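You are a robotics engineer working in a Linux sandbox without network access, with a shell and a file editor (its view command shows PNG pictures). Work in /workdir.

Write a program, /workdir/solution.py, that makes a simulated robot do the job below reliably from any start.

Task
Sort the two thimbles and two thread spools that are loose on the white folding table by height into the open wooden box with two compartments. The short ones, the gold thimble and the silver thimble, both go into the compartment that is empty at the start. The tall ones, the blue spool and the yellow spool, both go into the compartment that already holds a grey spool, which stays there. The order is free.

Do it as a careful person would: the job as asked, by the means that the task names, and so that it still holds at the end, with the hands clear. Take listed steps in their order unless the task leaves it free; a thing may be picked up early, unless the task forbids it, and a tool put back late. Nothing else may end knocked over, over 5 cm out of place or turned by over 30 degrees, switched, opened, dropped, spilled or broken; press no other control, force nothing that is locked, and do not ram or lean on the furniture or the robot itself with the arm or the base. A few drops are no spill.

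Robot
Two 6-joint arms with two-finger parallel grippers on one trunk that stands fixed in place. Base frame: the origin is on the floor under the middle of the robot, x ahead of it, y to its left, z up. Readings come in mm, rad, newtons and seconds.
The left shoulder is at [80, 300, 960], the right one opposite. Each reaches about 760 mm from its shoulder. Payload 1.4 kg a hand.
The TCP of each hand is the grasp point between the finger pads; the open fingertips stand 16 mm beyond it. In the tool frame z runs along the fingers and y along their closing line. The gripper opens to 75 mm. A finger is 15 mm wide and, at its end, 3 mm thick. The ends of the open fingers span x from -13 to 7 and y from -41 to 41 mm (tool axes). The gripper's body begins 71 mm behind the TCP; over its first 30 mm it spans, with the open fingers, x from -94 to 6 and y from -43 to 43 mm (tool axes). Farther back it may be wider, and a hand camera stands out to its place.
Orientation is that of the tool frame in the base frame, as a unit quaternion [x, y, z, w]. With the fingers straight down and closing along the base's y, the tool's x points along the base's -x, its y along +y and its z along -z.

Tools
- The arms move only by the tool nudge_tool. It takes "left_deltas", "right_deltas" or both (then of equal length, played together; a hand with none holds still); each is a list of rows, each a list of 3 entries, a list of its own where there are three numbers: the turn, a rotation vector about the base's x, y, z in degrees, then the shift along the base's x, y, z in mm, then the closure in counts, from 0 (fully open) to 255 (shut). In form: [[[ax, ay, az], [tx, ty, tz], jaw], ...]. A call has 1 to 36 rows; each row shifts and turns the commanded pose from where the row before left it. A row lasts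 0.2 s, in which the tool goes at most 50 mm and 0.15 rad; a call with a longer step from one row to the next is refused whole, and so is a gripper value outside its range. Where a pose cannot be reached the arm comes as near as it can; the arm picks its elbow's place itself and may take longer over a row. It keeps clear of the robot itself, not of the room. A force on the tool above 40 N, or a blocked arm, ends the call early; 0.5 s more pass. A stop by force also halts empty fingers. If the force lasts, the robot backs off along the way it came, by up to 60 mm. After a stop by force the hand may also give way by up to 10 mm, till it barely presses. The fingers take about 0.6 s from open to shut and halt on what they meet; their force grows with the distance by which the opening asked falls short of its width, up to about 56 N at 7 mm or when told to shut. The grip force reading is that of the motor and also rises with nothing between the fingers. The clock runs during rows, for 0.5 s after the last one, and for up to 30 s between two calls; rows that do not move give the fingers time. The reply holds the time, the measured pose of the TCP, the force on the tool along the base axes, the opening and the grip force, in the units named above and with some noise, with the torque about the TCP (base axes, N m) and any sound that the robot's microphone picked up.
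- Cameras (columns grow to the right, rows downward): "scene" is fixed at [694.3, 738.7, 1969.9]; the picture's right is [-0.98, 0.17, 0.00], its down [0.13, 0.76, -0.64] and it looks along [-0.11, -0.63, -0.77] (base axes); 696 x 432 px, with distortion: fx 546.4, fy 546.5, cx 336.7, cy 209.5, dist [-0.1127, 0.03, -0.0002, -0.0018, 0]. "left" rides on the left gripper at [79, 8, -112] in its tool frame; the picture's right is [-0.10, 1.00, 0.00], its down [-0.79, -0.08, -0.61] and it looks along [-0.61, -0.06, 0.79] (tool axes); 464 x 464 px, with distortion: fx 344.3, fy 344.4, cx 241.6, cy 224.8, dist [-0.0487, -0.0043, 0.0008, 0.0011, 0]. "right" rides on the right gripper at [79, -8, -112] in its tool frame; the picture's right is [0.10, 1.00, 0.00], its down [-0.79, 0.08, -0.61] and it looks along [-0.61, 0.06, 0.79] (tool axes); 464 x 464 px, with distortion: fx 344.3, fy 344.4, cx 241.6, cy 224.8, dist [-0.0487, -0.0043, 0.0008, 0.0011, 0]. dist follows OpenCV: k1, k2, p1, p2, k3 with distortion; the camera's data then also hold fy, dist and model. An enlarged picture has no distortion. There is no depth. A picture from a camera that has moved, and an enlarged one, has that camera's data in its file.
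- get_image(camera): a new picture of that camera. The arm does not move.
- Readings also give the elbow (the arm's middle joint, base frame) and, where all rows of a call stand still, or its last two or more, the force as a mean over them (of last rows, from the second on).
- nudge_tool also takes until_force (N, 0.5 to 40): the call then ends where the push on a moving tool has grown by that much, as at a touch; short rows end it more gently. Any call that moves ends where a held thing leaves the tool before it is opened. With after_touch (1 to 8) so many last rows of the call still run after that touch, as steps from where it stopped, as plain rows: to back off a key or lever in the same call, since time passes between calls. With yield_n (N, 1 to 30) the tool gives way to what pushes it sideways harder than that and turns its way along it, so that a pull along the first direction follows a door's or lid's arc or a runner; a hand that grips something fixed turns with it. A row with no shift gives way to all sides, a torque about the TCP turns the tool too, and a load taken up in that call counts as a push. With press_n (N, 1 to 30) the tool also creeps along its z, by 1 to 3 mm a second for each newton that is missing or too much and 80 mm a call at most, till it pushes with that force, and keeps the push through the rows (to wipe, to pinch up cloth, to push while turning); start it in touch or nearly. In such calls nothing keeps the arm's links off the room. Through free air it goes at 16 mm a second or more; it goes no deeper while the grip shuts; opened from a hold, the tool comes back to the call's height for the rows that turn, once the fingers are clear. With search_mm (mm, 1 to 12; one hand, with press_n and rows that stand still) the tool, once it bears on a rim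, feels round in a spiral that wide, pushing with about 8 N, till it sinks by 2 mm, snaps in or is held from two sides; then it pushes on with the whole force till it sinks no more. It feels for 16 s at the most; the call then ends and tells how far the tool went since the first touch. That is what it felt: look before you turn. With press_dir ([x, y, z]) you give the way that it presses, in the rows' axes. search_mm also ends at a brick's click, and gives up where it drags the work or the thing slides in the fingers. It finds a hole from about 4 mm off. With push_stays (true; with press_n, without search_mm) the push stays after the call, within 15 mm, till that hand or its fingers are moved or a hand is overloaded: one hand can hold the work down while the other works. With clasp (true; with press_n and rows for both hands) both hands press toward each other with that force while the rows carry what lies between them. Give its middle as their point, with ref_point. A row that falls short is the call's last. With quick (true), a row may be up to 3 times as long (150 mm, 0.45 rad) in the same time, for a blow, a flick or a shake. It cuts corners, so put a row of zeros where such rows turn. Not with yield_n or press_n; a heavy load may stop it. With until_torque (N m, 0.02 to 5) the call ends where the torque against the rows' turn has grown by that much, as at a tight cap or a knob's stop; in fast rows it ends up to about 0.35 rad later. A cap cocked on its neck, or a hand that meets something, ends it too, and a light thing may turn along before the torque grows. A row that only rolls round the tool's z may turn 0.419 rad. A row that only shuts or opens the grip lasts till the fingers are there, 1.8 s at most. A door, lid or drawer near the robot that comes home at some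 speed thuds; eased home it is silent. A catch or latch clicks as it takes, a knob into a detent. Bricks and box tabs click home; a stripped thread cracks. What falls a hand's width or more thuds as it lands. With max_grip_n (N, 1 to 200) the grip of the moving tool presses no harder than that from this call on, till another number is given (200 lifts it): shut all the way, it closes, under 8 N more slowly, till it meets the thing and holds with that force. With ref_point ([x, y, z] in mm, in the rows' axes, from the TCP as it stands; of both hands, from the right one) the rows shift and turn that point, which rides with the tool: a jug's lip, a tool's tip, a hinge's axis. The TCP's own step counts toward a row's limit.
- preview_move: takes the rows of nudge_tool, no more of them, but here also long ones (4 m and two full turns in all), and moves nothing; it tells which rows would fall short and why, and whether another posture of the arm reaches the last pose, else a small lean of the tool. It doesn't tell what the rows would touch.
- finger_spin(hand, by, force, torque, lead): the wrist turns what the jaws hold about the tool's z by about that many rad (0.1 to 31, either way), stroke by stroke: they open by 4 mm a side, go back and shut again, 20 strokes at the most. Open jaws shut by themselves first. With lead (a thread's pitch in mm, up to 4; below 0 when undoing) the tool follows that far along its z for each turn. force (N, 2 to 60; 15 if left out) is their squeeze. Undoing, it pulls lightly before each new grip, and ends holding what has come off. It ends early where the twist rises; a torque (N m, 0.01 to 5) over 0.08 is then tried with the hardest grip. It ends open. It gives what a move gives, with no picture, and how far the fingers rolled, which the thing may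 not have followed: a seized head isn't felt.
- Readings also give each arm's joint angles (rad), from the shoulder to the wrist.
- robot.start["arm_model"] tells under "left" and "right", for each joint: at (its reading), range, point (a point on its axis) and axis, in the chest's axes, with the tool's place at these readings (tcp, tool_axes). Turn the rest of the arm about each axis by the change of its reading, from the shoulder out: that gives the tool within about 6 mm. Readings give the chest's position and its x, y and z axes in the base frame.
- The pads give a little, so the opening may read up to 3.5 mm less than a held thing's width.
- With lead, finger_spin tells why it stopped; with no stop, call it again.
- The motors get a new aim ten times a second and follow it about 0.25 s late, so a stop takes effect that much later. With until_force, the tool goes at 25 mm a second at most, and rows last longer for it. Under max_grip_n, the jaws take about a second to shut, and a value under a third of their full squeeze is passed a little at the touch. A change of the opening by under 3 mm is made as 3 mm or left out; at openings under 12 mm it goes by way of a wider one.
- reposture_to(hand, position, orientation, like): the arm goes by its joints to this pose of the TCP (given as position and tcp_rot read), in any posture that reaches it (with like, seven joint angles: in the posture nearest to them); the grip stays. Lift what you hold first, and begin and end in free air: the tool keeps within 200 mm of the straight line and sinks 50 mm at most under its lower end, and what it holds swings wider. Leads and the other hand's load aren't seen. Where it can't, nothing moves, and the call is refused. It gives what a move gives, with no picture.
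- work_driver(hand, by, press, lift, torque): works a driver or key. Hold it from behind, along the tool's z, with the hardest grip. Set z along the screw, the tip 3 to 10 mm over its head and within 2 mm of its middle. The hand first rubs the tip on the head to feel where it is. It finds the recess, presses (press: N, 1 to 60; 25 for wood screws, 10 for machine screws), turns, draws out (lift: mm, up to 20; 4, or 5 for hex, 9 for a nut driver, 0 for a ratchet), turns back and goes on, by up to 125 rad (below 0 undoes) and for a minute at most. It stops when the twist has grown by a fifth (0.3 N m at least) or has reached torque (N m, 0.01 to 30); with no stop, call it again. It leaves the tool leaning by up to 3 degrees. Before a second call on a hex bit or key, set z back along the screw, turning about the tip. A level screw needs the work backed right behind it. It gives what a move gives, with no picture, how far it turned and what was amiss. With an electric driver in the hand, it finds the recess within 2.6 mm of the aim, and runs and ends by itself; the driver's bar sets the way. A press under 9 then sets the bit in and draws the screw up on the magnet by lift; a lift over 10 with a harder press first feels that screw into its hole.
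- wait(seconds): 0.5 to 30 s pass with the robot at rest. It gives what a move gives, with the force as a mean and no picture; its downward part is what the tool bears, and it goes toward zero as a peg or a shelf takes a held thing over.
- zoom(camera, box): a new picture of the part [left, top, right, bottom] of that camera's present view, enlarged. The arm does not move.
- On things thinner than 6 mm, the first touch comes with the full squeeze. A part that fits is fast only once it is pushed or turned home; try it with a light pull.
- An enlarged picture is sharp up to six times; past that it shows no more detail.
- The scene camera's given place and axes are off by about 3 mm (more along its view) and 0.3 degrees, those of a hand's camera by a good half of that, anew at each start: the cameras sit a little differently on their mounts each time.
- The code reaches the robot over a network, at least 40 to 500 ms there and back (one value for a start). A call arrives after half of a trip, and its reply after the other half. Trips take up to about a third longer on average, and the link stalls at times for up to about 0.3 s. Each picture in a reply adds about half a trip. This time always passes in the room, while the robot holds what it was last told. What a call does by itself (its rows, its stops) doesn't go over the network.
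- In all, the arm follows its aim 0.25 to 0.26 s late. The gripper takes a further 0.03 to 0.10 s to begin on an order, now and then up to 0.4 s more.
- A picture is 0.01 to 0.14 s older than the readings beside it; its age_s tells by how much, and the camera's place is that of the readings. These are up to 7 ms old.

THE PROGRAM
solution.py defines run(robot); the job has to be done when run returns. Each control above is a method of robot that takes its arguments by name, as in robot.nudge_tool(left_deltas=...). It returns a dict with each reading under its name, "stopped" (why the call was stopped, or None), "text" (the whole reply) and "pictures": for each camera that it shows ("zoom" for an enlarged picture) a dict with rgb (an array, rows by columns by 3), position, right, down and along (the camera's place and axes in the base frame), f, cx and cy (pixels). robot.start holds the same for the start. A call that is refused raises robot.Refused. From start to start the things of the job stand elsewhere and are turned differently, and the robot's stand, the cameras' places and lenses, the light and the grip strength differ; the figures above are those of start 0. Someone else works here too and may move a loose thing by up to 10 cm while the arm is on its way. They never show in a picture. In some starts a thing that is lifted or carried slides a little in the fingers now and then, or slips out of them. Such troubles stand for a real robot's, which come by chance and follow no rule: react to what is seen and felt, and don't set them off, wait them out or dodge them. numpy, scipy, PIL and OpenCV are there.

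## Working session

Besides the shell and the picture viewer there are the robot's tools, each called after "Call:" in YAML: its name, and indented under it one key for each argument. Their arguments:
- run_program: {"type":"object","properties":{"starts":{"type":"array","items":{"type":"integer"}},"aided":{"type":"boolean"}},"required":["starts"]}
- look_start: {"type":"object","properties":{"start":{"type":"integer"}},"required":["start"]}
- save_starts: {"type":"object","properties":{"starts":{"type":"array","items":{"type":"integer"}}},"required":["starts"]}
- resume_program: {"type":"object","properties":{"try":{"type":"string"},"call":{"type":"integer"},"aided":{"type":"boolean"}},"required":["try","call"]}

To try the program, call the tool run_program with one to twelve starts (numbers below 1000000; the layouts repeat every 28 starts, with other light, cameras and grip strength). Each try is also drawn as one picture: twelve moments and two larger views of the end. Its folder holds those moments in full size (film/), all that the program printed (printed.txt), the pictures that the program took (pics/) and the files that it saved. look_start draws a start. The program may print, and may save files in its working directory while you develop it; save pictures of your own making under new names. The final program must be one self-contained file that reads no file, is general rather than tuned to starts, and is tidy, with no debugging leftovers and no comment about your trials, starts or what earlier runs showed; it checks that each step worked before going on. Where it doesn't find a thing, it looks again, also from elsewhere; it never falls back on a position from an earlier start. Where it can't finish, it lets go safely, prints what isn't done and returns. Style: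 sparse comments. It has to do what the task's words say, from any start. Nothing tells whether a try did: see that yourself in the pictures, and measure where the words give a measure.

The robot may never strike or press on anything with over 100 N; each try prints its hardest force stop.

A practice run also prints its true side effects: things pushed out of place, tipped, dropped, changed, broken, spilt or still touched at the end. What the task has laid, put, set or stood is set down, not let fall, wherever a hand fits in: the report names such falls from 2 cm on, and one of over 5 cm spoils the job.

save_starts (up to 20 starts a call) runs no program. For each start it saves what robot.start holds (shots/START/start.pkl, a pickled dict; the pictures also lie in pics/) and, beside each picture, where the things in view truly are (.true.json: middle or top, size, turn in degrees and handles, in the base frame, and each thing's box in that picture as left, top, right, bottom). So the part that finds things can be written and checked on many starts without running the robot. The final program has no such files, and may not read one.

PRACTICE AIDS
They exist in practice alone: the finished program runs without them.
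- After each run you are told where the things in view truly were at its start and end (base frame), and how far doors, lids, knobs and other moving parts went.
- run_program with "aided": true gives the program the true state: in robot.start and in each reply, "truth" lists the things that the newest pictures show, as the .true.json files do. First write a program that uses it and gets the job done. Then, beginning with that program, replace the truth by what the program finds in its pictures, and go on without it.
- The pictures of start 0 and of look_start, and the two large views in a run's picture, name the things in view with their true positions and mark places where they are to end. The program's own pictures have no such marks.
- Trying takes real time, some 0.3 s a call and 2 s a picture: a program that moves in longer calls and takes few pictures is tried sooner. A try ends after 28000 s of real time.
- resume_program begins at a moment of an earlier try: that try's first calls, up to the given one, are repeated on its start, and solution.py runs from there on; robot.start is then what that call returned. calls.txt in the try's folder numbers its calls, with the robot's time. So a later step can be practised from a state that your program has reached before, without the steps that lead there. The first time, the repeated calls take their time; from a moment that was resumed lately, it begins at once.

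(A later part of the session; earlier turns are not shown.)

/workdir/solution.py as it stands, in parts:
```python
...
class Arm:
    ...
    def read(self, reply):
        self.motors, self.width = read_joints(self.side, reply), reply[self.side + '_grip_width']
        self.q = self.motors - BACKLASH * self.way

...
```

View /workdir/dev/m0.png

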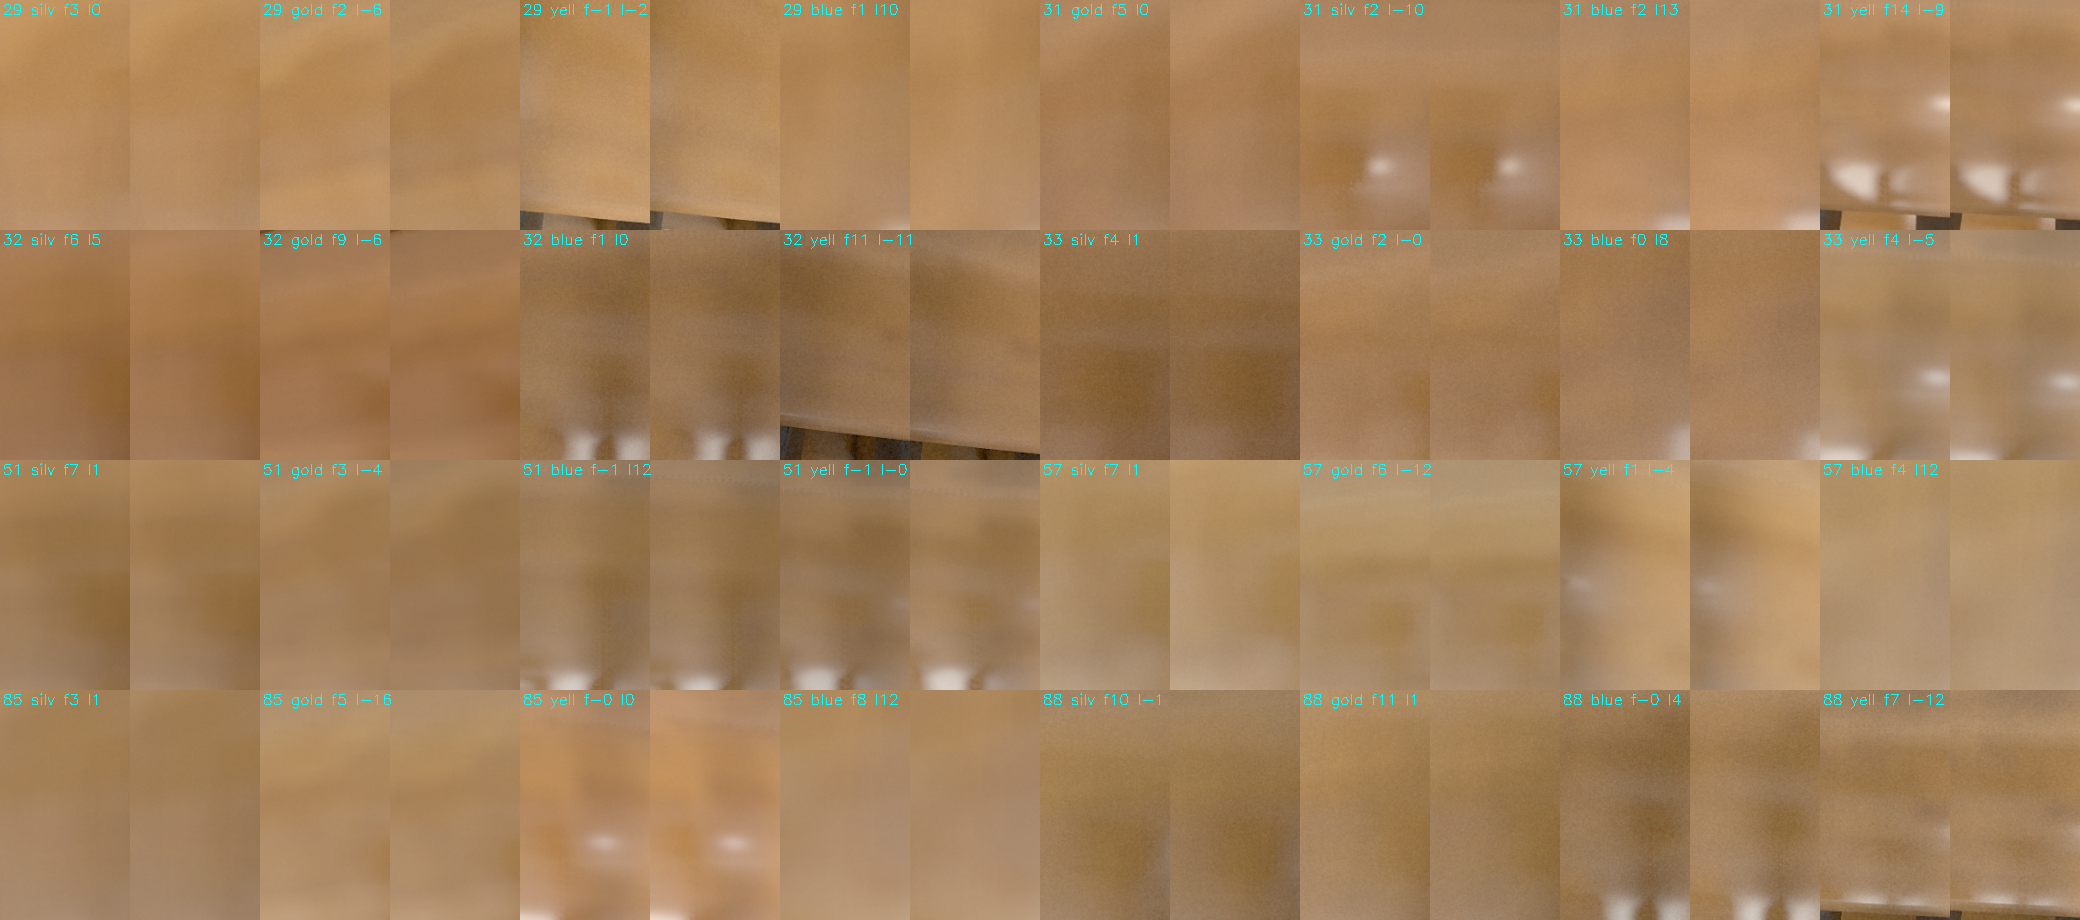

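```bash
cd /workdir/dev; cat final.sh; ls -la src; awk 'length>120' src/*.py; sh final.sh; wc /workdir/solution.py; python -c "import ast;ast.parse(open('/workdir/solution.py').read())"; ls /workdir/runs | tail -5
```

```text
cd /workdir/dev; cat src/*.py > ../solution.py; python -m py_compile ../solution.py; md5sum ../solution.py
total 96
drwxr-xr-x 2 agent agent  4096 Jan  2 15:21 .
drwxr-xr-x 5 agent agent  4096 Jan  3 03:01 ..
-rw-r--r-- 1 agent agent  3585 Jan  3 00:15 a_geom.py
-rw-r--r-- 1 agent agent  1785 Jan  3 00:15 b_cam.py
-rw-r--r-- 1 agent agent  5592 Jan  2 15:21 c_box.py
-rw-r--r-- 1 agent agent  6400 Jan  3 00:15 d_survey.py
-rw-r--r-- 1 agent agent 10395 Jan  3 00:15 e_things.py
-rw-r--r-- 1 agent agent  4030 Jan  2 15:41 f_arm.py
-rw-r--r-- 1 agent agent  2722 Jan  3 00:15 g_room.py
-rw-r--r-- 1 agent agent  8529 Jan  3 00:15 h_plan.py
-rw-r--r-- 1 agent agent  4310 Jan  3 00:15 i_watch.py
-rw-r--r-- 1 agent agent 23629 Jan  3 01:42 j_job.py
5d1f5417d5ac5e7b1fdbbfa516b87e90  ../solution.py
 1457  8637 70977 /workdir/solution.py
022_start33
022_start51
022_start57
022_start85
022_start88
```

```bash
cd /workdir/dev; cat src/*.py | head -700
```

```text
"""Sorts two thimbles and two spools into the compartments of a wooden box.

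The box's outline calibrates the cameras and the arms; the things are found by contour and colour. Where the hand
can't reach the floor of a compartment, the box is slid nearer and afterwards back to its place.
"""
import copy
import functools
import itertools
from types import SimpleNamespace

import cv2
import numpy as np
from scipy.spatial import ConvexHull
from scipy.spatial.transform import Rotation

TABLE, FRONT = 840.0, 520.0  # The table's height, and how far off its front edge may be.
SIGN = {'left': 1, 'right': -1}
rad = np.radians
norm = np.linalg.norm


def turn(axis, angle):
    c, s = np.cos(angle), np.sin(angle)
    i, j = (axis + 1) % 3, (axis + 2) % 3
    R = np.zeros(np.shape(angle) + (3, 3))
    R[..., axis, axis], R[..., i, i], R[..., i, j], R[..., j, i], R[..., j, j] = 1, c, -s, s, c
    return R


def rotation(vector):
    return cv2.Rodrigues(np.asarray(vector, float))[0]


def grid(*axes):
    return np.stack(np.meshgrid(*axes, indexing='ij'), -1).reshape(-1, len(axes)).astype(float)


# ---------------------------------------------------------------- arm and hand geometry

UPPER, FORE, WRIST = 264.0, np.array([-60.0, 0, 245]), 74.0
TOOL = np.array([44, 0, 166.3])
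FORE_LENGTH, FORE_ANGLE = norm(FORE), np.arctan2(-FORE[0], FORE[2])
LOW = np.array([-2.4, -1.4, FORE_ANGLE + 0.2, -1.48, -1.4, -1.95])
HIGH = np.array([2.4, 1.95, 2.9, 1.48, 1.4, 1.95])


def foot(side):
    return np.array([60.0, 300 * SIGN[side], 960])


def bearing(side, p):
    d = np.asarray(p)[..., :2] - foot(side)[:2]
    return np.arctan2(d[..., 1], d[..., 0])


def attitude(heading, tilt):
    """Fingers leaning by tilt from straight down toward heading, and closing level."""
    return turn(2, heading) @ turn(1, np.pi - tilt)


def forward(side, q):
    """Tool pose for the joints base, shoulder, elbow, wrist pitch, wrist yaw and roll."""
    R = turn(2, q[..., 0])
    p = foot(side) + 20 * R[..., 0]
    for joint, link in enumerate(((0, 0, UPPER), FORE, (0, 0, WRIST)), 1):
        R = R @ turn(1, q[..., joint])
        p = p + R @ link
    R = R @ turn(0, q[..., 4]) @ turn(2, q[..., 5])
    return p + R @ TOOL, R


def inverse(side, p, R):
    """Joints for a tool pose; NaN where the arm is too short."""
    w = p - R @ TOOL - foot(side)
    base = np.arctan2(w[..., 1], w[..., 0])
    M = turn(2, -base) @ R
    pitch, yaw = np.arctan2(M[..., 0, 2], M[..., 2, 2]) % (2 * np.pi), -np.arcsin(M[..., 1, 2])
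    N = turn(0, -yaw) @ turn(1, -pitch) @ M
    r, h = norm(w[..., :2], axis=-1) - 20 - WRIST * np.sin(pitch), w[..., 2] - WRIST * np.cos(pitch)
    c = (r * r + h * h - UPPER ** 2 - FORE_LENGTH ** 2) / (2 * UPPER * FORE_LENGTH)
    bend = np.arccos(np.where(abs(c) <= 1, c, np.nan))
    shoulder = np.arctan2(r, h) - np.arctan2(FORE_LENGTH * np.sin(bend), UPPER + FORE_LENGTH * np.cos(bend))
    elbow = bend + FORE_ANGLE
    roll = np.arctan2(N[..., 1, 0], N[..., 0, 0])
    return np.stack([base, shoulder, elbow, pitch - shoulder - elbow, yaw, roll], -1)


def read_joints(side, reply):
    j, s = reply[side + '_joint angles'], SIGN[side]
    return np.array([-s * j[0], j[1], j[3], j[4], s * (np.pi / 2 - j[5]), -s * j[6]])


FINGER = np.array([(7, 0, 16), (7, 3, 16), (-8, 0, 16), (-8, 3, 16), (7, 0, -57), (7, 21, -57), (7, 21, -45),
                   (-50, 0, -30), (-94, 0, -57), (-94, 20, -57)], float)
RAIL = grid((-94, 7), (-43, 43), (-101, -57))


def fingers(width, points=FINGER):
    return [(points + (0, width / 2, 0)) * (1, s, 1) for s in (-1, 1)]


# ---------------------------------------------------------------- pictures

def sample(image, u):
    """The image at the pixels u, of any shape (..., 2)."""
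    flat = np.asarray(u, np.float32).reshape(-1, 2)
    rows = np.resize(flat, (len(flat) // 1024 + 1, 1024, 2))
    got = cv2.remap(image, rows, None, cv2.INTER_LINEAR, borderMode=cv2.BORDER_REPLICATE)
    return got.reshape(-1, *image.shape[2:])[:len(flat)].reshape(*np.shape(u)[:-1], *image.shape[2:])


class Camera:
    def __init__(self, picture):
        self.p = np.array(picture['position'], float)
        u, _, v = np.linalg.svd(np.stack([picture['right'], picture['down'], picture['along']], 1))
        self.R = u @ v
        self.f = np.array([picture['f'], picture.get('fy', picture['f'])])
        self.c = np.array([picture['cx'], picture['cy']])
        self.k = np.array(picture.get('dist', np.zeros(5)), float)

    def moved(self, p, R):
        other = copy.copy(self)
        other.p, other.R = p, R
        return other

    def depth(self, P):
        return (P - self.p) @ self.R[:, 2]

    def pixel(self, P):
        d = (np.asarray(P, float) - self.p) @ self.R
        x, y = np.moveaxis(d[..., :2] / np.maximum(d[..., 2:], 1), -1, 0)
        r2 = np.minimum(x * x + y * y, 1.5)
        k1, k2, p1, p2 = self.k[:4]
        gain = 1 + k1 * r2 + k2 * r2 * r2 + 2 * p1 * np.clip(y, -1, 1) + 2 * p2 * np.clip(x, -1, 1)
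        return self.c + self.f * np.stack([x * gain + p2 * r2, y * gain + p1 * r2], -1)

    def ray(self, u):
        K = np.array([[self.f[0], 0, self.c[0]], [0, self.f[1], self.c[1]], [0, 0, 1]])
        n = cv2.undistortPoints(np.reshape(u, (-1, 1, 2)).astype(float), K, self.k).reshape(np.shape(u))
        return np.concatenate([n, np.ones_like(n[..., :1])], -1) @ self.R.T


# ---------------------------------------------------------------- the box

HALF_X, HALF_Y, RIM, WALL, DIVIDER, FLOOR = 75.0, 130.0, 85.0, 8.0, 3.75, 6.0
ROUND = 2.5
LID_LEAN = turn(1, rad(4))
BOX_SOLIDS = [(np.array([0, 0, RIM / 2]), np.eye(3), np.array([HALF_X, HALF_Y, RIM / 2]))] + [
    (np.array([84.4, 66 * s, 162]), LID_LEAN, np.array([4.0, 64, 75])) for s in (-1, 1)]


def from_box(box, P):
    return P @ turn(2, box[2]).T + (box[0], box[1], TABLE)


def into_box(box, P):
    return (P - (box[0], box[1], TABLE)) @ turn(2, box[2])


def compartment(P):
    """1 or -1 for points of the box frame over the left or right compartment, else 0."""
    x, y = abs(P[..., 0]), abs(P[..., 1])
    return np.sign(P[..., 1]) * ((x < HALF_X - WALL) & (y > DIVIDER) & (y < HALF_Y - WALL))


def gap_to_box(box, P):
    return norm(np.maximum(abs(into_box(box, P)[..., :2]) - (HALF_X, HALF_Y), 0), axis=-1)


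def behind_solid(eye, P, solid, reach=np.inf):
    """Whether the rays from eye through P meet the solid, within reach times their length."""
    centre, axes, half = solid
    e, d = (eye - centre) @ axes, (P - eye) @ axes
    d = np.where(abs(d) < 1e-9, 1e-9, d)
    a, b = (-half - e) / d, (half - e) / d
    enter, leave = np.minimum(a, b).max(-1), np.maximum(a, b).min(-1)
    return (enter < leave) & (leave > 0) & (enter < reach)


def in_sight(box, eye, P):
    """Whether the box leaves the points P in view from eye."""
    eye, P = into_box(box, eye), into_box(box, P)
    at_rim = eye + (P - eye) * ((RIM - eye[..., 2:]) / np.minimum((P - eye)[..., 2:], -1e-6))
    through_top = (eye[..., 2] > RIM) & (compartment(P) != 0) & (compartment(at_rim) == compartment(P))
    body, *lids = (behind_solid(eye, P, solid, 1) for solid in BOX_SOLIDS)
    return (through_top | ~body) & ~np.any(lids, 0)


def box_outline(eye):
    """Points on the box's silhouette with their outward normals and tangents, in the box frame."""
    rows = []
    for k, (centre, axes, half) in enumerate(BOX_SOLIDS):
        e = (eye - centre) @ axes
        for along, sa, sb in itertools.product(range(3), (-1, 1), (-1, 1)):
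            a, b = (along + 1) % 3, (along + 2) % 3
            if half[along] < 10 or (sa * e[a] > half[a]) == (sb * e[b] > half[b]):
                continue
            corner = sa * axes[:, a] + sb * axes[:, b]
            steps = np.arange(5 - half[along], half[along] - 4, 7)
            P = centre + sa * half[a] * axes[:, a] + sb * half[b] * axes[:, b] + steps[:, None] * axes[:, along]
            N = np.cross(axes[:, along], P - eye)
            N *= np.sign(N @ corner)[:, None] / norm(N, axis=1, keepdims=True)
            P = P + ROUND * (N - corner)
            free = np.ones(len(P), bool)
            for other in BOX_SOLIDS[:k] + BOX_SOLIDS[k + 1:]:
                for gap in (1, 5, 10):
                    free &= ~behind_solid(eye, P + gap * N, other)
            rows.append(np.stack([P, N, np.broadcast_to(axes[:, along], P.shape)])[:, free])
    return np.concatenate(rows, 1)


def woodiness(colour):
    """0 for the table and anything grey, 1 for wood; colour is relative to the table's."""
    return np.clip((np.log((colour[..., 0] + 0.04) / (colour[..., 2] + 0.04)) - 0.12) / 0.36, 0, 1)


def box_edges(view, camera, box, reach):
    """Where the picture shows the box's outline, within reach pixels of where it should be."""
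    P, N, T = box_outline(into_box(box, camera.p))
    u = camera.pixel(from_box(box, P))
    t = camera.pixel(from_box(box, P + T)) - u
    t /= norm(t, axis=1, keepdims=True) + 1e-9
    n = t[:, ::-1] * (-1, 1)
    n *= np.sign(np.sum(n * (camera.pixel(from_box(box, P + N)) - u), 1))[:, None]
    seen = (camera.depth(from_box(box, P)) > 30) & (sample(view.hidden, u) == 0)
    P, u, t, n = P[seen], u[seen], t[seen], n[seen]
    steps = np.arange(-reach - 3, reach + 3.1, 0.5)
    line = u[:, None] + steps[:, None] * n[:, None]
    profile = sum(sample(view.colour, line + j * t[:, None]) for j in range(-2, 3)) / 5
    wood = woodiness(profile)
    step = (wood[:, :-12] + wood[:, 2:-10] - wood[:, 10:-2] - wood[:, 12:]) / 2
    slope = norm(profile[:, 4:-8] - profile[:, 8:-4], axis=2) / (profile[:, 6:-6].mean(2) + 0.5)
    score = np.clip(step - 0.3, 0, 0.3) * slope * (sample(view.hidden, line[:, 6:-6]) == 0)
    best = np.clip(score.argmax(1), 1, score.shape[1] - 2)
    a, b, c = (score[np.arange(len(u)), best + j] for j in (-1, 0, 1))
    offset = steps[6:-6][best] + 0.25 * (a - c) / np.minimum(a - 2 * b + c, -1e-6)
    found = (b > 0.01) & (b >= np.maximum(a, c))
    return P[found], (u + offset[:, None] * n)[found], n[found], len(P)


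def search_box(view, camera):
    """The pose on the table at which the box's outline best encloses the wood in the picture."""
    red, green, blue = np.moveaxis(np.log(view.colour + 0.04), -1, 0)
    hue = (red - green) / np.maximum(red - blue, 0.1)
    wood = cv2.GaussianBlur(woodiness(view.colour) * ((hue > 0.15) & (hue < 0.7)), (0, 0), 1.5)
    places = grid(np.arange(520, 960, 12), np.arange(-330, 430, 12), [0])[:, None]
    best, middle = (-1, None), (720, 50)
    for yaw in (0, *rad(np.arange(-30, 31, 6))):
        box = (*middle, yaw)
        P, N, _ = box_outline(into_box(box, camera.p))[:, ::2]
        inner, outer = (from_box((0, 0, yaw), P + gap * N) + places for gap in (-9, 9))
        score = (sample(wood, camera.pixel(inner)) - sample(wood, camera.pixel(outer))).mean(1)
        if score.max() > best[0]:
            middle = places[score.argmax(), 0, :2]
            best = (score.max(), np.array([*middle, yaw]))
    return best


# ---------------------------------------------------------------- calibration

SCENE, BOX, ARM = slice(0, 6), slice(6, 9), {'left': slice(9, 24), 'right': slice(24, 39)}
LEAN = turn(1, rad(-1.15))


def droop(q):
    """How far the links sag past their motors."""
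    none = np.zeros(q.shape[:-1])
    return rad(np.stack([none, 0.33 + 0.33 * np.sin(q[..., 1]), none + 0.46,
                         0.67 * np.sin(q[..., 1:4].sum(-1)), -0.64 * q[..., 4], none], -1))


class View:
    """A picture, its colours relative to the table's, and its camera as the readings give it."""

    def __init__(self, picture, box, arm=None):
        self.camera = Camera(picture)
        self.side = arm.side if arm else None
        rgb = picture['rgb'].astype(np.float32)
        self.hidden = np.zeros(rgb.shape[:2], np.uint8)
        if arm:
            self.q = arm.q
            p, R = forward(arm.side, arm.motors)
            self.mount = R.T @ (self.camera.p - p), R.T @ self.camera.R
            for part in (RAIL * (1, 1.5, 1), *fingers(arm.width)):
                corners = np.int32(self.camera.pixel(p + part @ R.T))
                cv2.fillConvexPoly(self.hidden, cv2.convexHull(corners), 1)
            self.hidden = cv2.dilate(self.hidden, np.ones((9, 9), np.uint8))
        self.hidden = np.pad(self.hidden[3:-3, 3:-3], 3, constant_values=1)
        top = grid(np.arange(530, 950, 8), np.arange(-300, 420, 8), [TABLE])
        top = top[(self.camera.depth(top) > 20) & (gap_to_box(box, top) > 10) & in_sight(box, self.camera.p, top)]
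        u = self.camera.pixel(top)
        u = u[sample(self.hidden, u) == 0]
        colours, rank = (sample(rgb, u), 70) if len(u) > 100 else (rgb[self.hidden == 0], 88)
        self.colour = rgb / (1 + np.median(colours[colours[:, 2] >= np.percentile(colours[:, 2], rank)], 0))


class Survey:
    """Running estimate of the box's pose and of the errors of the scene camera, the arms and their cameras."""

    def __init__(self, start):
        self.home = {side: read_joints(side, start) for side in SIGN}
        arm = [*rad([0.3, 0.3, 0.3, 3.2, 1, 2.6]), 1.5, 1.5, 1.5, 1.6, 1.2, 1.6, *rad([0.17] * 3)]
        self.mean = np.zeros(39)
        self.mean[BOX] = (2000, 0, 0)  # Out of the way until it is found.
        self.cov = np.diag(np.square([4, 4, 4, *rad([0.3] * 3), 1, 1, 1] + 2 * arm))
        self.random = np.random.default_rng(0)

    @property
    def box(self):
        return self.mean[BOX].copy()

    def expect_box(self, pose, mm, angle):
        self.mean[BOX] = pose
        self.cov[BOX], self.cov[:, BOX] = 0, 0
        self.cov[BOX, BOX] = np.diag(np.square([mm, mm, angle]))

    def origin(self, side, error):
        """The readings are right about the tool's place in the posture that the arm starts in."""
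        home = self.home[side]
        read, true = forward(side, np.array([home, home + error[:6] + droop(home)]))[0]
        return read + error[6:9] - LEAN @ true

    def tool(self, side, q, state=None):
        error = (self.mean if state is None else state)[ARM[side]]
        p, R = forward(side, q + error[:6] + droop(q))
        return self.origin(side, error) + p @ LEAN.T, LEAN @ R

    def joints(self, side, p, R, spare=0):
        """Joint readings at which the tool truly has this pose; NaN where it can't."""
        error = self.mean[ARM[side]]
        q = inverse(side, (p - self.origin(side, error)) @ LEAN, LEAN.T @ R) - error[:6]
        q = q - droop(q)
        return np.where(((q > LOW + spare) & (q < HIGH - spare)).all(-1, keepdims=True), q, np.nan)

    def camera(self, view, state=None):
        state = self.mean if state is None else state
        if view.side is None:
            return view.camera.moved(view.camera.p + state[SCENE][:3], rotation(state[SCENE][3:]) @ view.camera.R)
        p, R = self.tool(view.side, view.q, state)
        error = state[ARM[view.side]]
        return view.camera.moved(p + R @ (view.mount[0] + error[9:12]), R @ rotation(error[12:]) @ view.mount[1])

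    def update(self, view):
        """Fits the box's outline in the view and, if it fits, takes over what that tells."""
< truncated lines 345-408 >
... name, place, heading=None, score=0.0):
        self.name, self.place, self.heading, self.score = name, np.array(place, float), heading, score
        self.shape = SHAPES[name]
        self.length, self.radius = np.concatenate(self.shape).max(0)
        self.sunk = LINING * (place[2] > TABLE + FLOOR / 2)
        self.cov, self.weight, self.inspected = 25 * np.eye(2), 0.1, False

    @property
    def height(self):
        return self.length if self.heading is None else 2 * self.radius - 2 * (self.shape is THIMBLE)

    @property
    def centre(self):
        return self.place + UP * self.height / 2

    @property
    def axis(self):
        return UP if self.heading is None else turn(2, self.heading) @ turn(1, 0.12 * (self.shape is THIMBLE))[:, 0]

    @property
    def spread(self):
        return self.radius if self.heading is None else np.hypot(self.radius, self.length / 2)

    def rings(self):
        across = np.linalg.svd(self.axis[None])[2][1:]
        circle = turn(2, np.linspace(0, 2 * np.pi, 16, endpoint=False))[:, :2, 0] @ across
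        return np.concatenate([self.centre + r * circle + (z - self.length / 2) * self.axis
                               for z, r in np.concatenate(self.shape)])

    def covers(self, eye, point):
        """Whether the line of sight to the point passes through the thing."""
        sight = (point - eye) / norm(point - eye)
        spine = self.centre + np.outer(np.linspace(-0.5, 0.5, 7) * self.length, self.axis) - eye
        return norm(np.cross(spine, sight), axis=1).min() < self.radius

    def contour(self, eye):
        """Edge points, their normals and points on the coloured part, as offsets from the centre."""
        sight = self.centre - eye
        distance = norm(sight)
        plane = np.linalg.svd(sight[None])[2][1:]
        across = np.linalg.svd(self.axis[None])[2][1:]
        ring = turn(2, np.linspace(0, 2 * np.pi, 24, endpoint=False))[:, :2, 0] @ across
        level = self.length / 2 - sight @ self.axis
        edges, nearer = [], []

        def cover(points, hull):
            return np.min(np.sum((hull[0] - points[:, None]) * hull[1], -1), -1)

        for part in sorted(self.shape, key=lambda part: max(part[0][0] - level, level - part[-1][0])):
            if self.heading is None and part[-1][0] < self.sunk:
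                continue
            X = sight + np.concatenate([r * ring + (z - self.length / 2) * self.axis for z, r in part])
            X[:, 2] = np.maximum(X[:, 2], self.place[2] + self.sunk - eye[2])
            flat = X @ plane.T * (distance ** 2 / (X @ sight))[:, None]
            corners = cv2.convexHull(flat.astype(np.float32))[:, 0].astype(float)
            sides = np.roll(corners, -1, 0) - corners
            lengths = norm(sides, axis=1)
            hull = corners, sides[:, ::-1] * (1, -1) / lengths[:, None]
            run = np.arange(0, lengths.sum(), self.radius / 6)
            k = np.searchsorted(np.cumsum(lengths), run, 'right')
            points = corners[k] + sides[k] * (1 - (np.cumsum(lengths)[k] - run) / lengths[k])[:, None]
            free = np.all([cover(points, other) < -0.2 for other in nearer] + [run >= 0], 0)
            edges.append(np.stack([points, hull[1][k]])[:, free])
            if part is self.shape[0]:
                body = grid(*2 * [np.linspace(-1, 1, 13) * self.length / 2])
                body = body[np.all([cover(body, other) < -1.5 for other in nearer] + [cover(body, hull) > 1.5], 0)]
            nearer.append(hull)
        return (*np.concatenate(edges, 1) @ plane, body @ plane)


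def coloured(name, colour):
    red, green, blue = np.moveaxis(np.log(colour + 0.04), -1, 0)
    if name.startswith('blue'):
        return blue - red > 0.25
    if name.startswith(('yellow', 'gold')):
        return (red - blue > 0.3) & (red - green < 0.33 * (red - blue))
    return (abs(red - blue - 0.05) < 0.3) & (green > -1.2)


def bare(colour):
    """Whether the colour is that of the table's top."""
    colour = np.log(colour + 0.04)
    return (np.ptp(colour, axis=-1) < 0.09) & (colour.mean(-1) > -0.7)


def edge_directions(colour):
    """Per pixel, twice the angle of sharp edges as a vector, which is short where there is none."""
    fine = cv2.GaussianBlur(np.log(colour + 0.15), (0, 0), 1.0)
    fine -= 0.8 * cv2.GaussianBlur(fine, (0, 0), 3)
    gx, gy = (cv2.Sobel(fine, -1, *d, scale=1 / 8) for d in ((1, 0), (0, 1)))
    xx, yy, xy = (cv2.GaussianBlur((a * b).mean(2), (0, 0), 0.7) for a, b in ((gx, gx), (gy, gy), (gx, gy)))
    floor = 3 * np.median(xx + yy) + 0.003 ** 2
    return np.dstack([xx - yy, 2 * xy]) / (xx + yy + floor)[..., None]


class Finder:
    """Finds things in one view by their contours and colours."""

    def __init__(self, view, camera, box):
        self.view, self.camera, self.box = view, camera, box
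        self.directions = edge_directions(view.colour)
        self.u = 2.0 * np.argwhere(view.hidden[::2, ::2] == 0)[:, ::-1]
        self.rays = camera.ray(self.u)
        self.busy = [sample(cv2.blur(norm(self.directions, axis=2), (n, n)), self.u) for n in (25, 81)]

    def visible(self, P):
        return in_sight(self.box, self.camera.p, P) & (self.camera.depth(P) > 40) & (
            sample(self.view.hidden, self.camera.pixel(P)) == 0)

    def bare_around(self, thing):
        ring = thing.place + 1.8 * thing.spread * turn(2, np.linspace(0, 2 * np.pi, 24, endpoint=False))[..., 0]
        seen = ring[self.visible(ring)]
        return bare(sample(self.view.colour, self.camera.pixel(seen))).mean() if len(seen) else 0

    def scores(self, thing, places):
        """How well the picture shows the thing's contour and colour at each of these neighbouring places."""
        P, N, body = thing.contour(self.camera.p)
        centres = (places + UP * thing.height / 2)[:, None]
        n = self.camera.pixel(thing.centre + P + N) - self.camera.pixel(thing.centre + P)
        angle = 2 * np.arctan2(n[:, 1], n[:, 0])
        seen, inside = self.visible(thing.centre + P), self.visible(thing.centre + body)
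        if seen.mean() < 0.4:
            return np.zeros(len(places))
        along = sample(self.directions, self.camera.pixel(centres + P[seen]))
        score = np.sum(along * np.c_[np.cos(angle), np.sin(angle)][seen], (1, 2)) / np.sqrt(seen.sum() * len(P))
        if inside.sum() < 4:
            return score * 0.6
        share = coloured(thing.name, sample(self.view.colour, self.camera.pixel(centres + body[inside]))).mean(1)
        return score * np.clip(share / 0.6, 0, 1)

    def refine(self, thing):
        thing = Thing(thing.name, thing.place, thing.heading)
        ground = thing.place[2]
        for reach in (3.0, 2.0, 1.2, 1.2):
            P, N, _ = thing.contour(self.camera.p)
            seen = self.visible(thing.centre + P)
            if seen.sum() < 10:
                return thing
            P, N, sight = P[seen], N[seen], thing.centre - self.camera.p
            steps = np.linspace(-reach, reach, 25)
            tangent = np.cross(N, sight) / norm(sight)
            line = thing.centre + P[:, None] + steps[:, None] * N[:, None]
            gap = N[:, None] * norm(sight) / self.camera.f[0]
            a, b = (sum(sample(self.view.colour, self.camera.pixel(line + s * gap + j * tangent[:, None]))
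                        for j in (-0.7, 0, 0.7)) / 3 for s in (-1, 1))
            slope = norm(a - b, axis=2) / (a + b + 0.3).mean(2)
            best = slope.argmax(1)
            miss = steps[best]
            weight = np.minimum(slope.max(1) / 0.04, 1) * (abs(miss) < reach) / (1 + (2.5 * miss / reach) ** 2) / 0.49
            J = np.c_[N - np.outer(np.sum(N * P, 1), sight / (sight @ sight)), np.sum(N * np.cross(UP, P), 1)]
            prior = np.diag(1 / np.square([20, 20, 1.5, 1e-4 if thing.heading is None else 0.3]))
            step = np.linalg.solve(J.T * weight @ J + prior, J.T * weight @ miss + prior[2] * (ground - thing.place[2]))
            thing.place += step[:3]
            if thing.heading is not None:
                thing.heading += step[3]
        thing.score = self.scores(thing, thing.place[None])[0]
        return thing

    def find(self, name, allowed, ground=TABLE, lying=False):
        """The best matches, at places for which allowed is true."""
        headings = np.arange(0, np.pi * (1 + (SHAPES[name] is THIMBLE)), np.pi / 8) if lying else [None]
        model = Thing(name, (0, 0, ground), headings[0])
        level = model.height / 2 if lying else np.mean(model.shape[0], 0)[0]
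        places = self.camera.p + self.rays * (ground + level - self.camera.p[2]) / np.minimum(self.rays[:, 2:], -1e-3)
        size = model.radius * self.camera.f[0] / self.camera.depth(places)
        worth = cv2.dilate(np.uint8(coloured(name, self.view.colour)), np.ones((15, 15)))
        keep = allowed(places) & (size > 0.6 * model.radius) & (sample(worth, self.u) > 0)
        keep &= np.where(size < 16, self.busy[0] > 0.2, self.busy[1] > 0.1)
        places[:, 2] = ground
        keep[keep] = self.visible(places[keep] + UP * 0.9 * model.height)
        cells = np.c_[self.u // 36, np.log(norm(places - self.camera.p, axis=1)) // 0.2]
        cells = np.unique(cells[keep], axis=0, return_inverse=True)[1].ravel()
        places, rough = places[keep], []
        for cell, heading in itertools.product(np.unique(cells), headings):
            here = places[cells == cell]
            scores = self.scores(Thing(name, here.mean(0), heading), here)
            rough.append(Thing(name, here[scores.argmax()], heading, scores.max()))
        rough = sorted((thing for thing in rough if thing.score > 0.2), key=lambda thing: -thing.score)
        return sorted(map(self.refine, rough[:6]), key=lambda thing: -thing.score)


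# ---------------------------------------------------------------- moving an arm

PLAY = rad([0.33, 0.75, 0.2, 0.35, 0.3, 0.3])
SAG = rad([0.02, 0.13, -0.05, 0.15, 0.05, 0])
BACKLASH = rad([0.11, 0, 0, 0, 0, 0])


class Trouble(Exception):
    pass


def travel(side, a, b):
    """Length of the way between two postures, in millimetres or their like in turns of the joints."""
    return np.maximum(norm(forward(side, a)[0] - forward(side, b)[0], axis=-1), 380 * abs(a - b).max(-1))


class Arm:
    """Moves along joint paths, making up for the play of the joints."""

    def __init__(self, robot, survey, side):
        self.robot, self.survey, self.side = robot, survey, side
        self.way, self.bias, self.jaw = np.zeros(6), -SAG, 0
        self.read(robot.start)
        self.command = forward(side, self.motors)
        self.first_view = View(robot.start['pictures'][side], survey.box, self)

    @property
    def pose(self):
        return self.survey.tool(self.side, self.q)

    def read(self, reply):
        self.motors, self.width = read_joints(self.side, reply), reply[self.side + '_grip_width']
        self.q = self.motors - BACKLASH * self.way

    def send(self, rows, **options):
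        reply = self.robot.nudge_tool(**{self.side + '_deltas': rows}, **options)
        self.read(reply)
        if reply['stopped'] or 'out of reach' in reply['text']:
            self.regain()
            raise Trouble(f"the {self.side} arm stopped: {reply['stopped'] or 'out of reach'}")

    def regain(self):
        """After a stop the commanded pose is unknown, so it is set anew."""
        reply = self.robot.wait(seconds=0.5)
        self.read(reply)
        p, R = self.command = forward(self.side, self.motors)
        self.read(self.robot.reposture_to(hand=self.side, position=p.tolist(), like=reply[self.side + '_joint angles'],
                                          orientation=Rotation.from_matrix(R).as_quat().tolist()))

    def move(self, *postures, pace=30):
        path = np.array([self.q, *postures])
        way = np.cumsum(np.r_[0, travel(self.side, path[:-1], path[1:]) + 1e-6])
        share = np.linspace(0, 1, int(1.3 * way[-1] / pace) + 2)[1:]
        share = 0.4 * share + 0.6 * share ** 2 * (3 - 2 * share)
        rows, turned_at = [], self.q
        for posture in np.transpose([np.interp(share * way[-1], way, joint) for joint in path.T]):
            moved = abs(posture - turned_at) > rad(0.1)
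            self.way = np.where(moved, np.sign(posture - turned_at), self.way)
            turned_at = np.where(moved, posture, turned_at)
            p, R = forward(self.side, np.clip(posture + self.bias + PLAY * self.way, LOW - 0.05, HIGH + 0.05))
            shift, spin = p - self.command[0], Rotation.from_matrix(R @ self.command[1].T).as_rotvec()
            parts = int(max(norm(shift) / 48, norm(spin) / 0.14)) + 1
            rows += [[np.degrees(spin / parts).tolist(), (shift / parts).tolist(), self.jaw]] * parts
            self.command = p, R
        rows.append([[0, 0, 0], [0, 0, 0], self.jaw])
        for first in range(0, len(rows), 36):
            self.send(rows[first:first + 36])
        self.bias = np.clip(self.bias + 0.6 * (path[-1] - self.q), -0.015, 0.015)

    def follow(self, P, R, pace=16, tolerance=np.inf):
        """Goes through true tool poses, and corrects at the last one till it is met within tolerance."""
        postures = self.survey.joints(self.side, P, R, -0.03)
        if np.isnan(postures).any():
            raise Trouble(f'the way is out of reach for the {self.side} arm')
        self.move(*postures, pace=pace)
        for _ in range(3):
            if norm(self.pose[0] - P[-1]) > tolerance:
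                self.move(postures[-1])

    def grip(self, width, force=20):
        self.jaw = int(round(255 * max(1 - width / 75, 0)))
        self.send([[[0, 0, 0], [0, 0, 0], self.jaw]] * 2, max_grip_n=force)

    def look(self):
        return View(self.robot.get_image(camera=self.side)['pictures'][self.side], self.survey.box, self)


# ---------------------------------------------------------------- clearances

def line(a, b, step):
    return np.linspace(a, b, int(norm(np.subtract(b, a)) / step) + 2)


def wires(corners, step):
    """Points along the edges of the corners' convex hull."""
    edges = {tuple(sorted(pair)) for face in ConvexHull(corners).simplices for pair in itertools.combinations(face, 2)}
    return np.concatenate([line(corners[a], corners[b], step) for a, b in sorted(edges)])


FINGER_WIRES, RAIL_WIRES = wires(FINGER, 6), wires(RAIL, 9)


def hand(side, width, load=()):
    """The hand with its camera and what it holds as balls (x, y, z, radius) in the tool frame, in mixed order."""
    lens = (88, 8 * SIGN[side], -124)
    parts = [(np.concatenate([*fingers(width, FINGER_WIRES), RAIL_WIRES, np.reshape(load, (-1, 3))]), 0),
             (line((-44, 0, -100), (-44, 0, -200), 14), 33), (line((-15, 0, -105), lens, 6), 6), ([lens], 13)]
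    balls = np.concatenate([np.c_[points, np.full(len(points), radius)] for points, radius in parts])
    return np.float32(balls[np.argsort(np.random.default_rng(0).random(len(balls)) - balls[:, 3])])


class Room:
```

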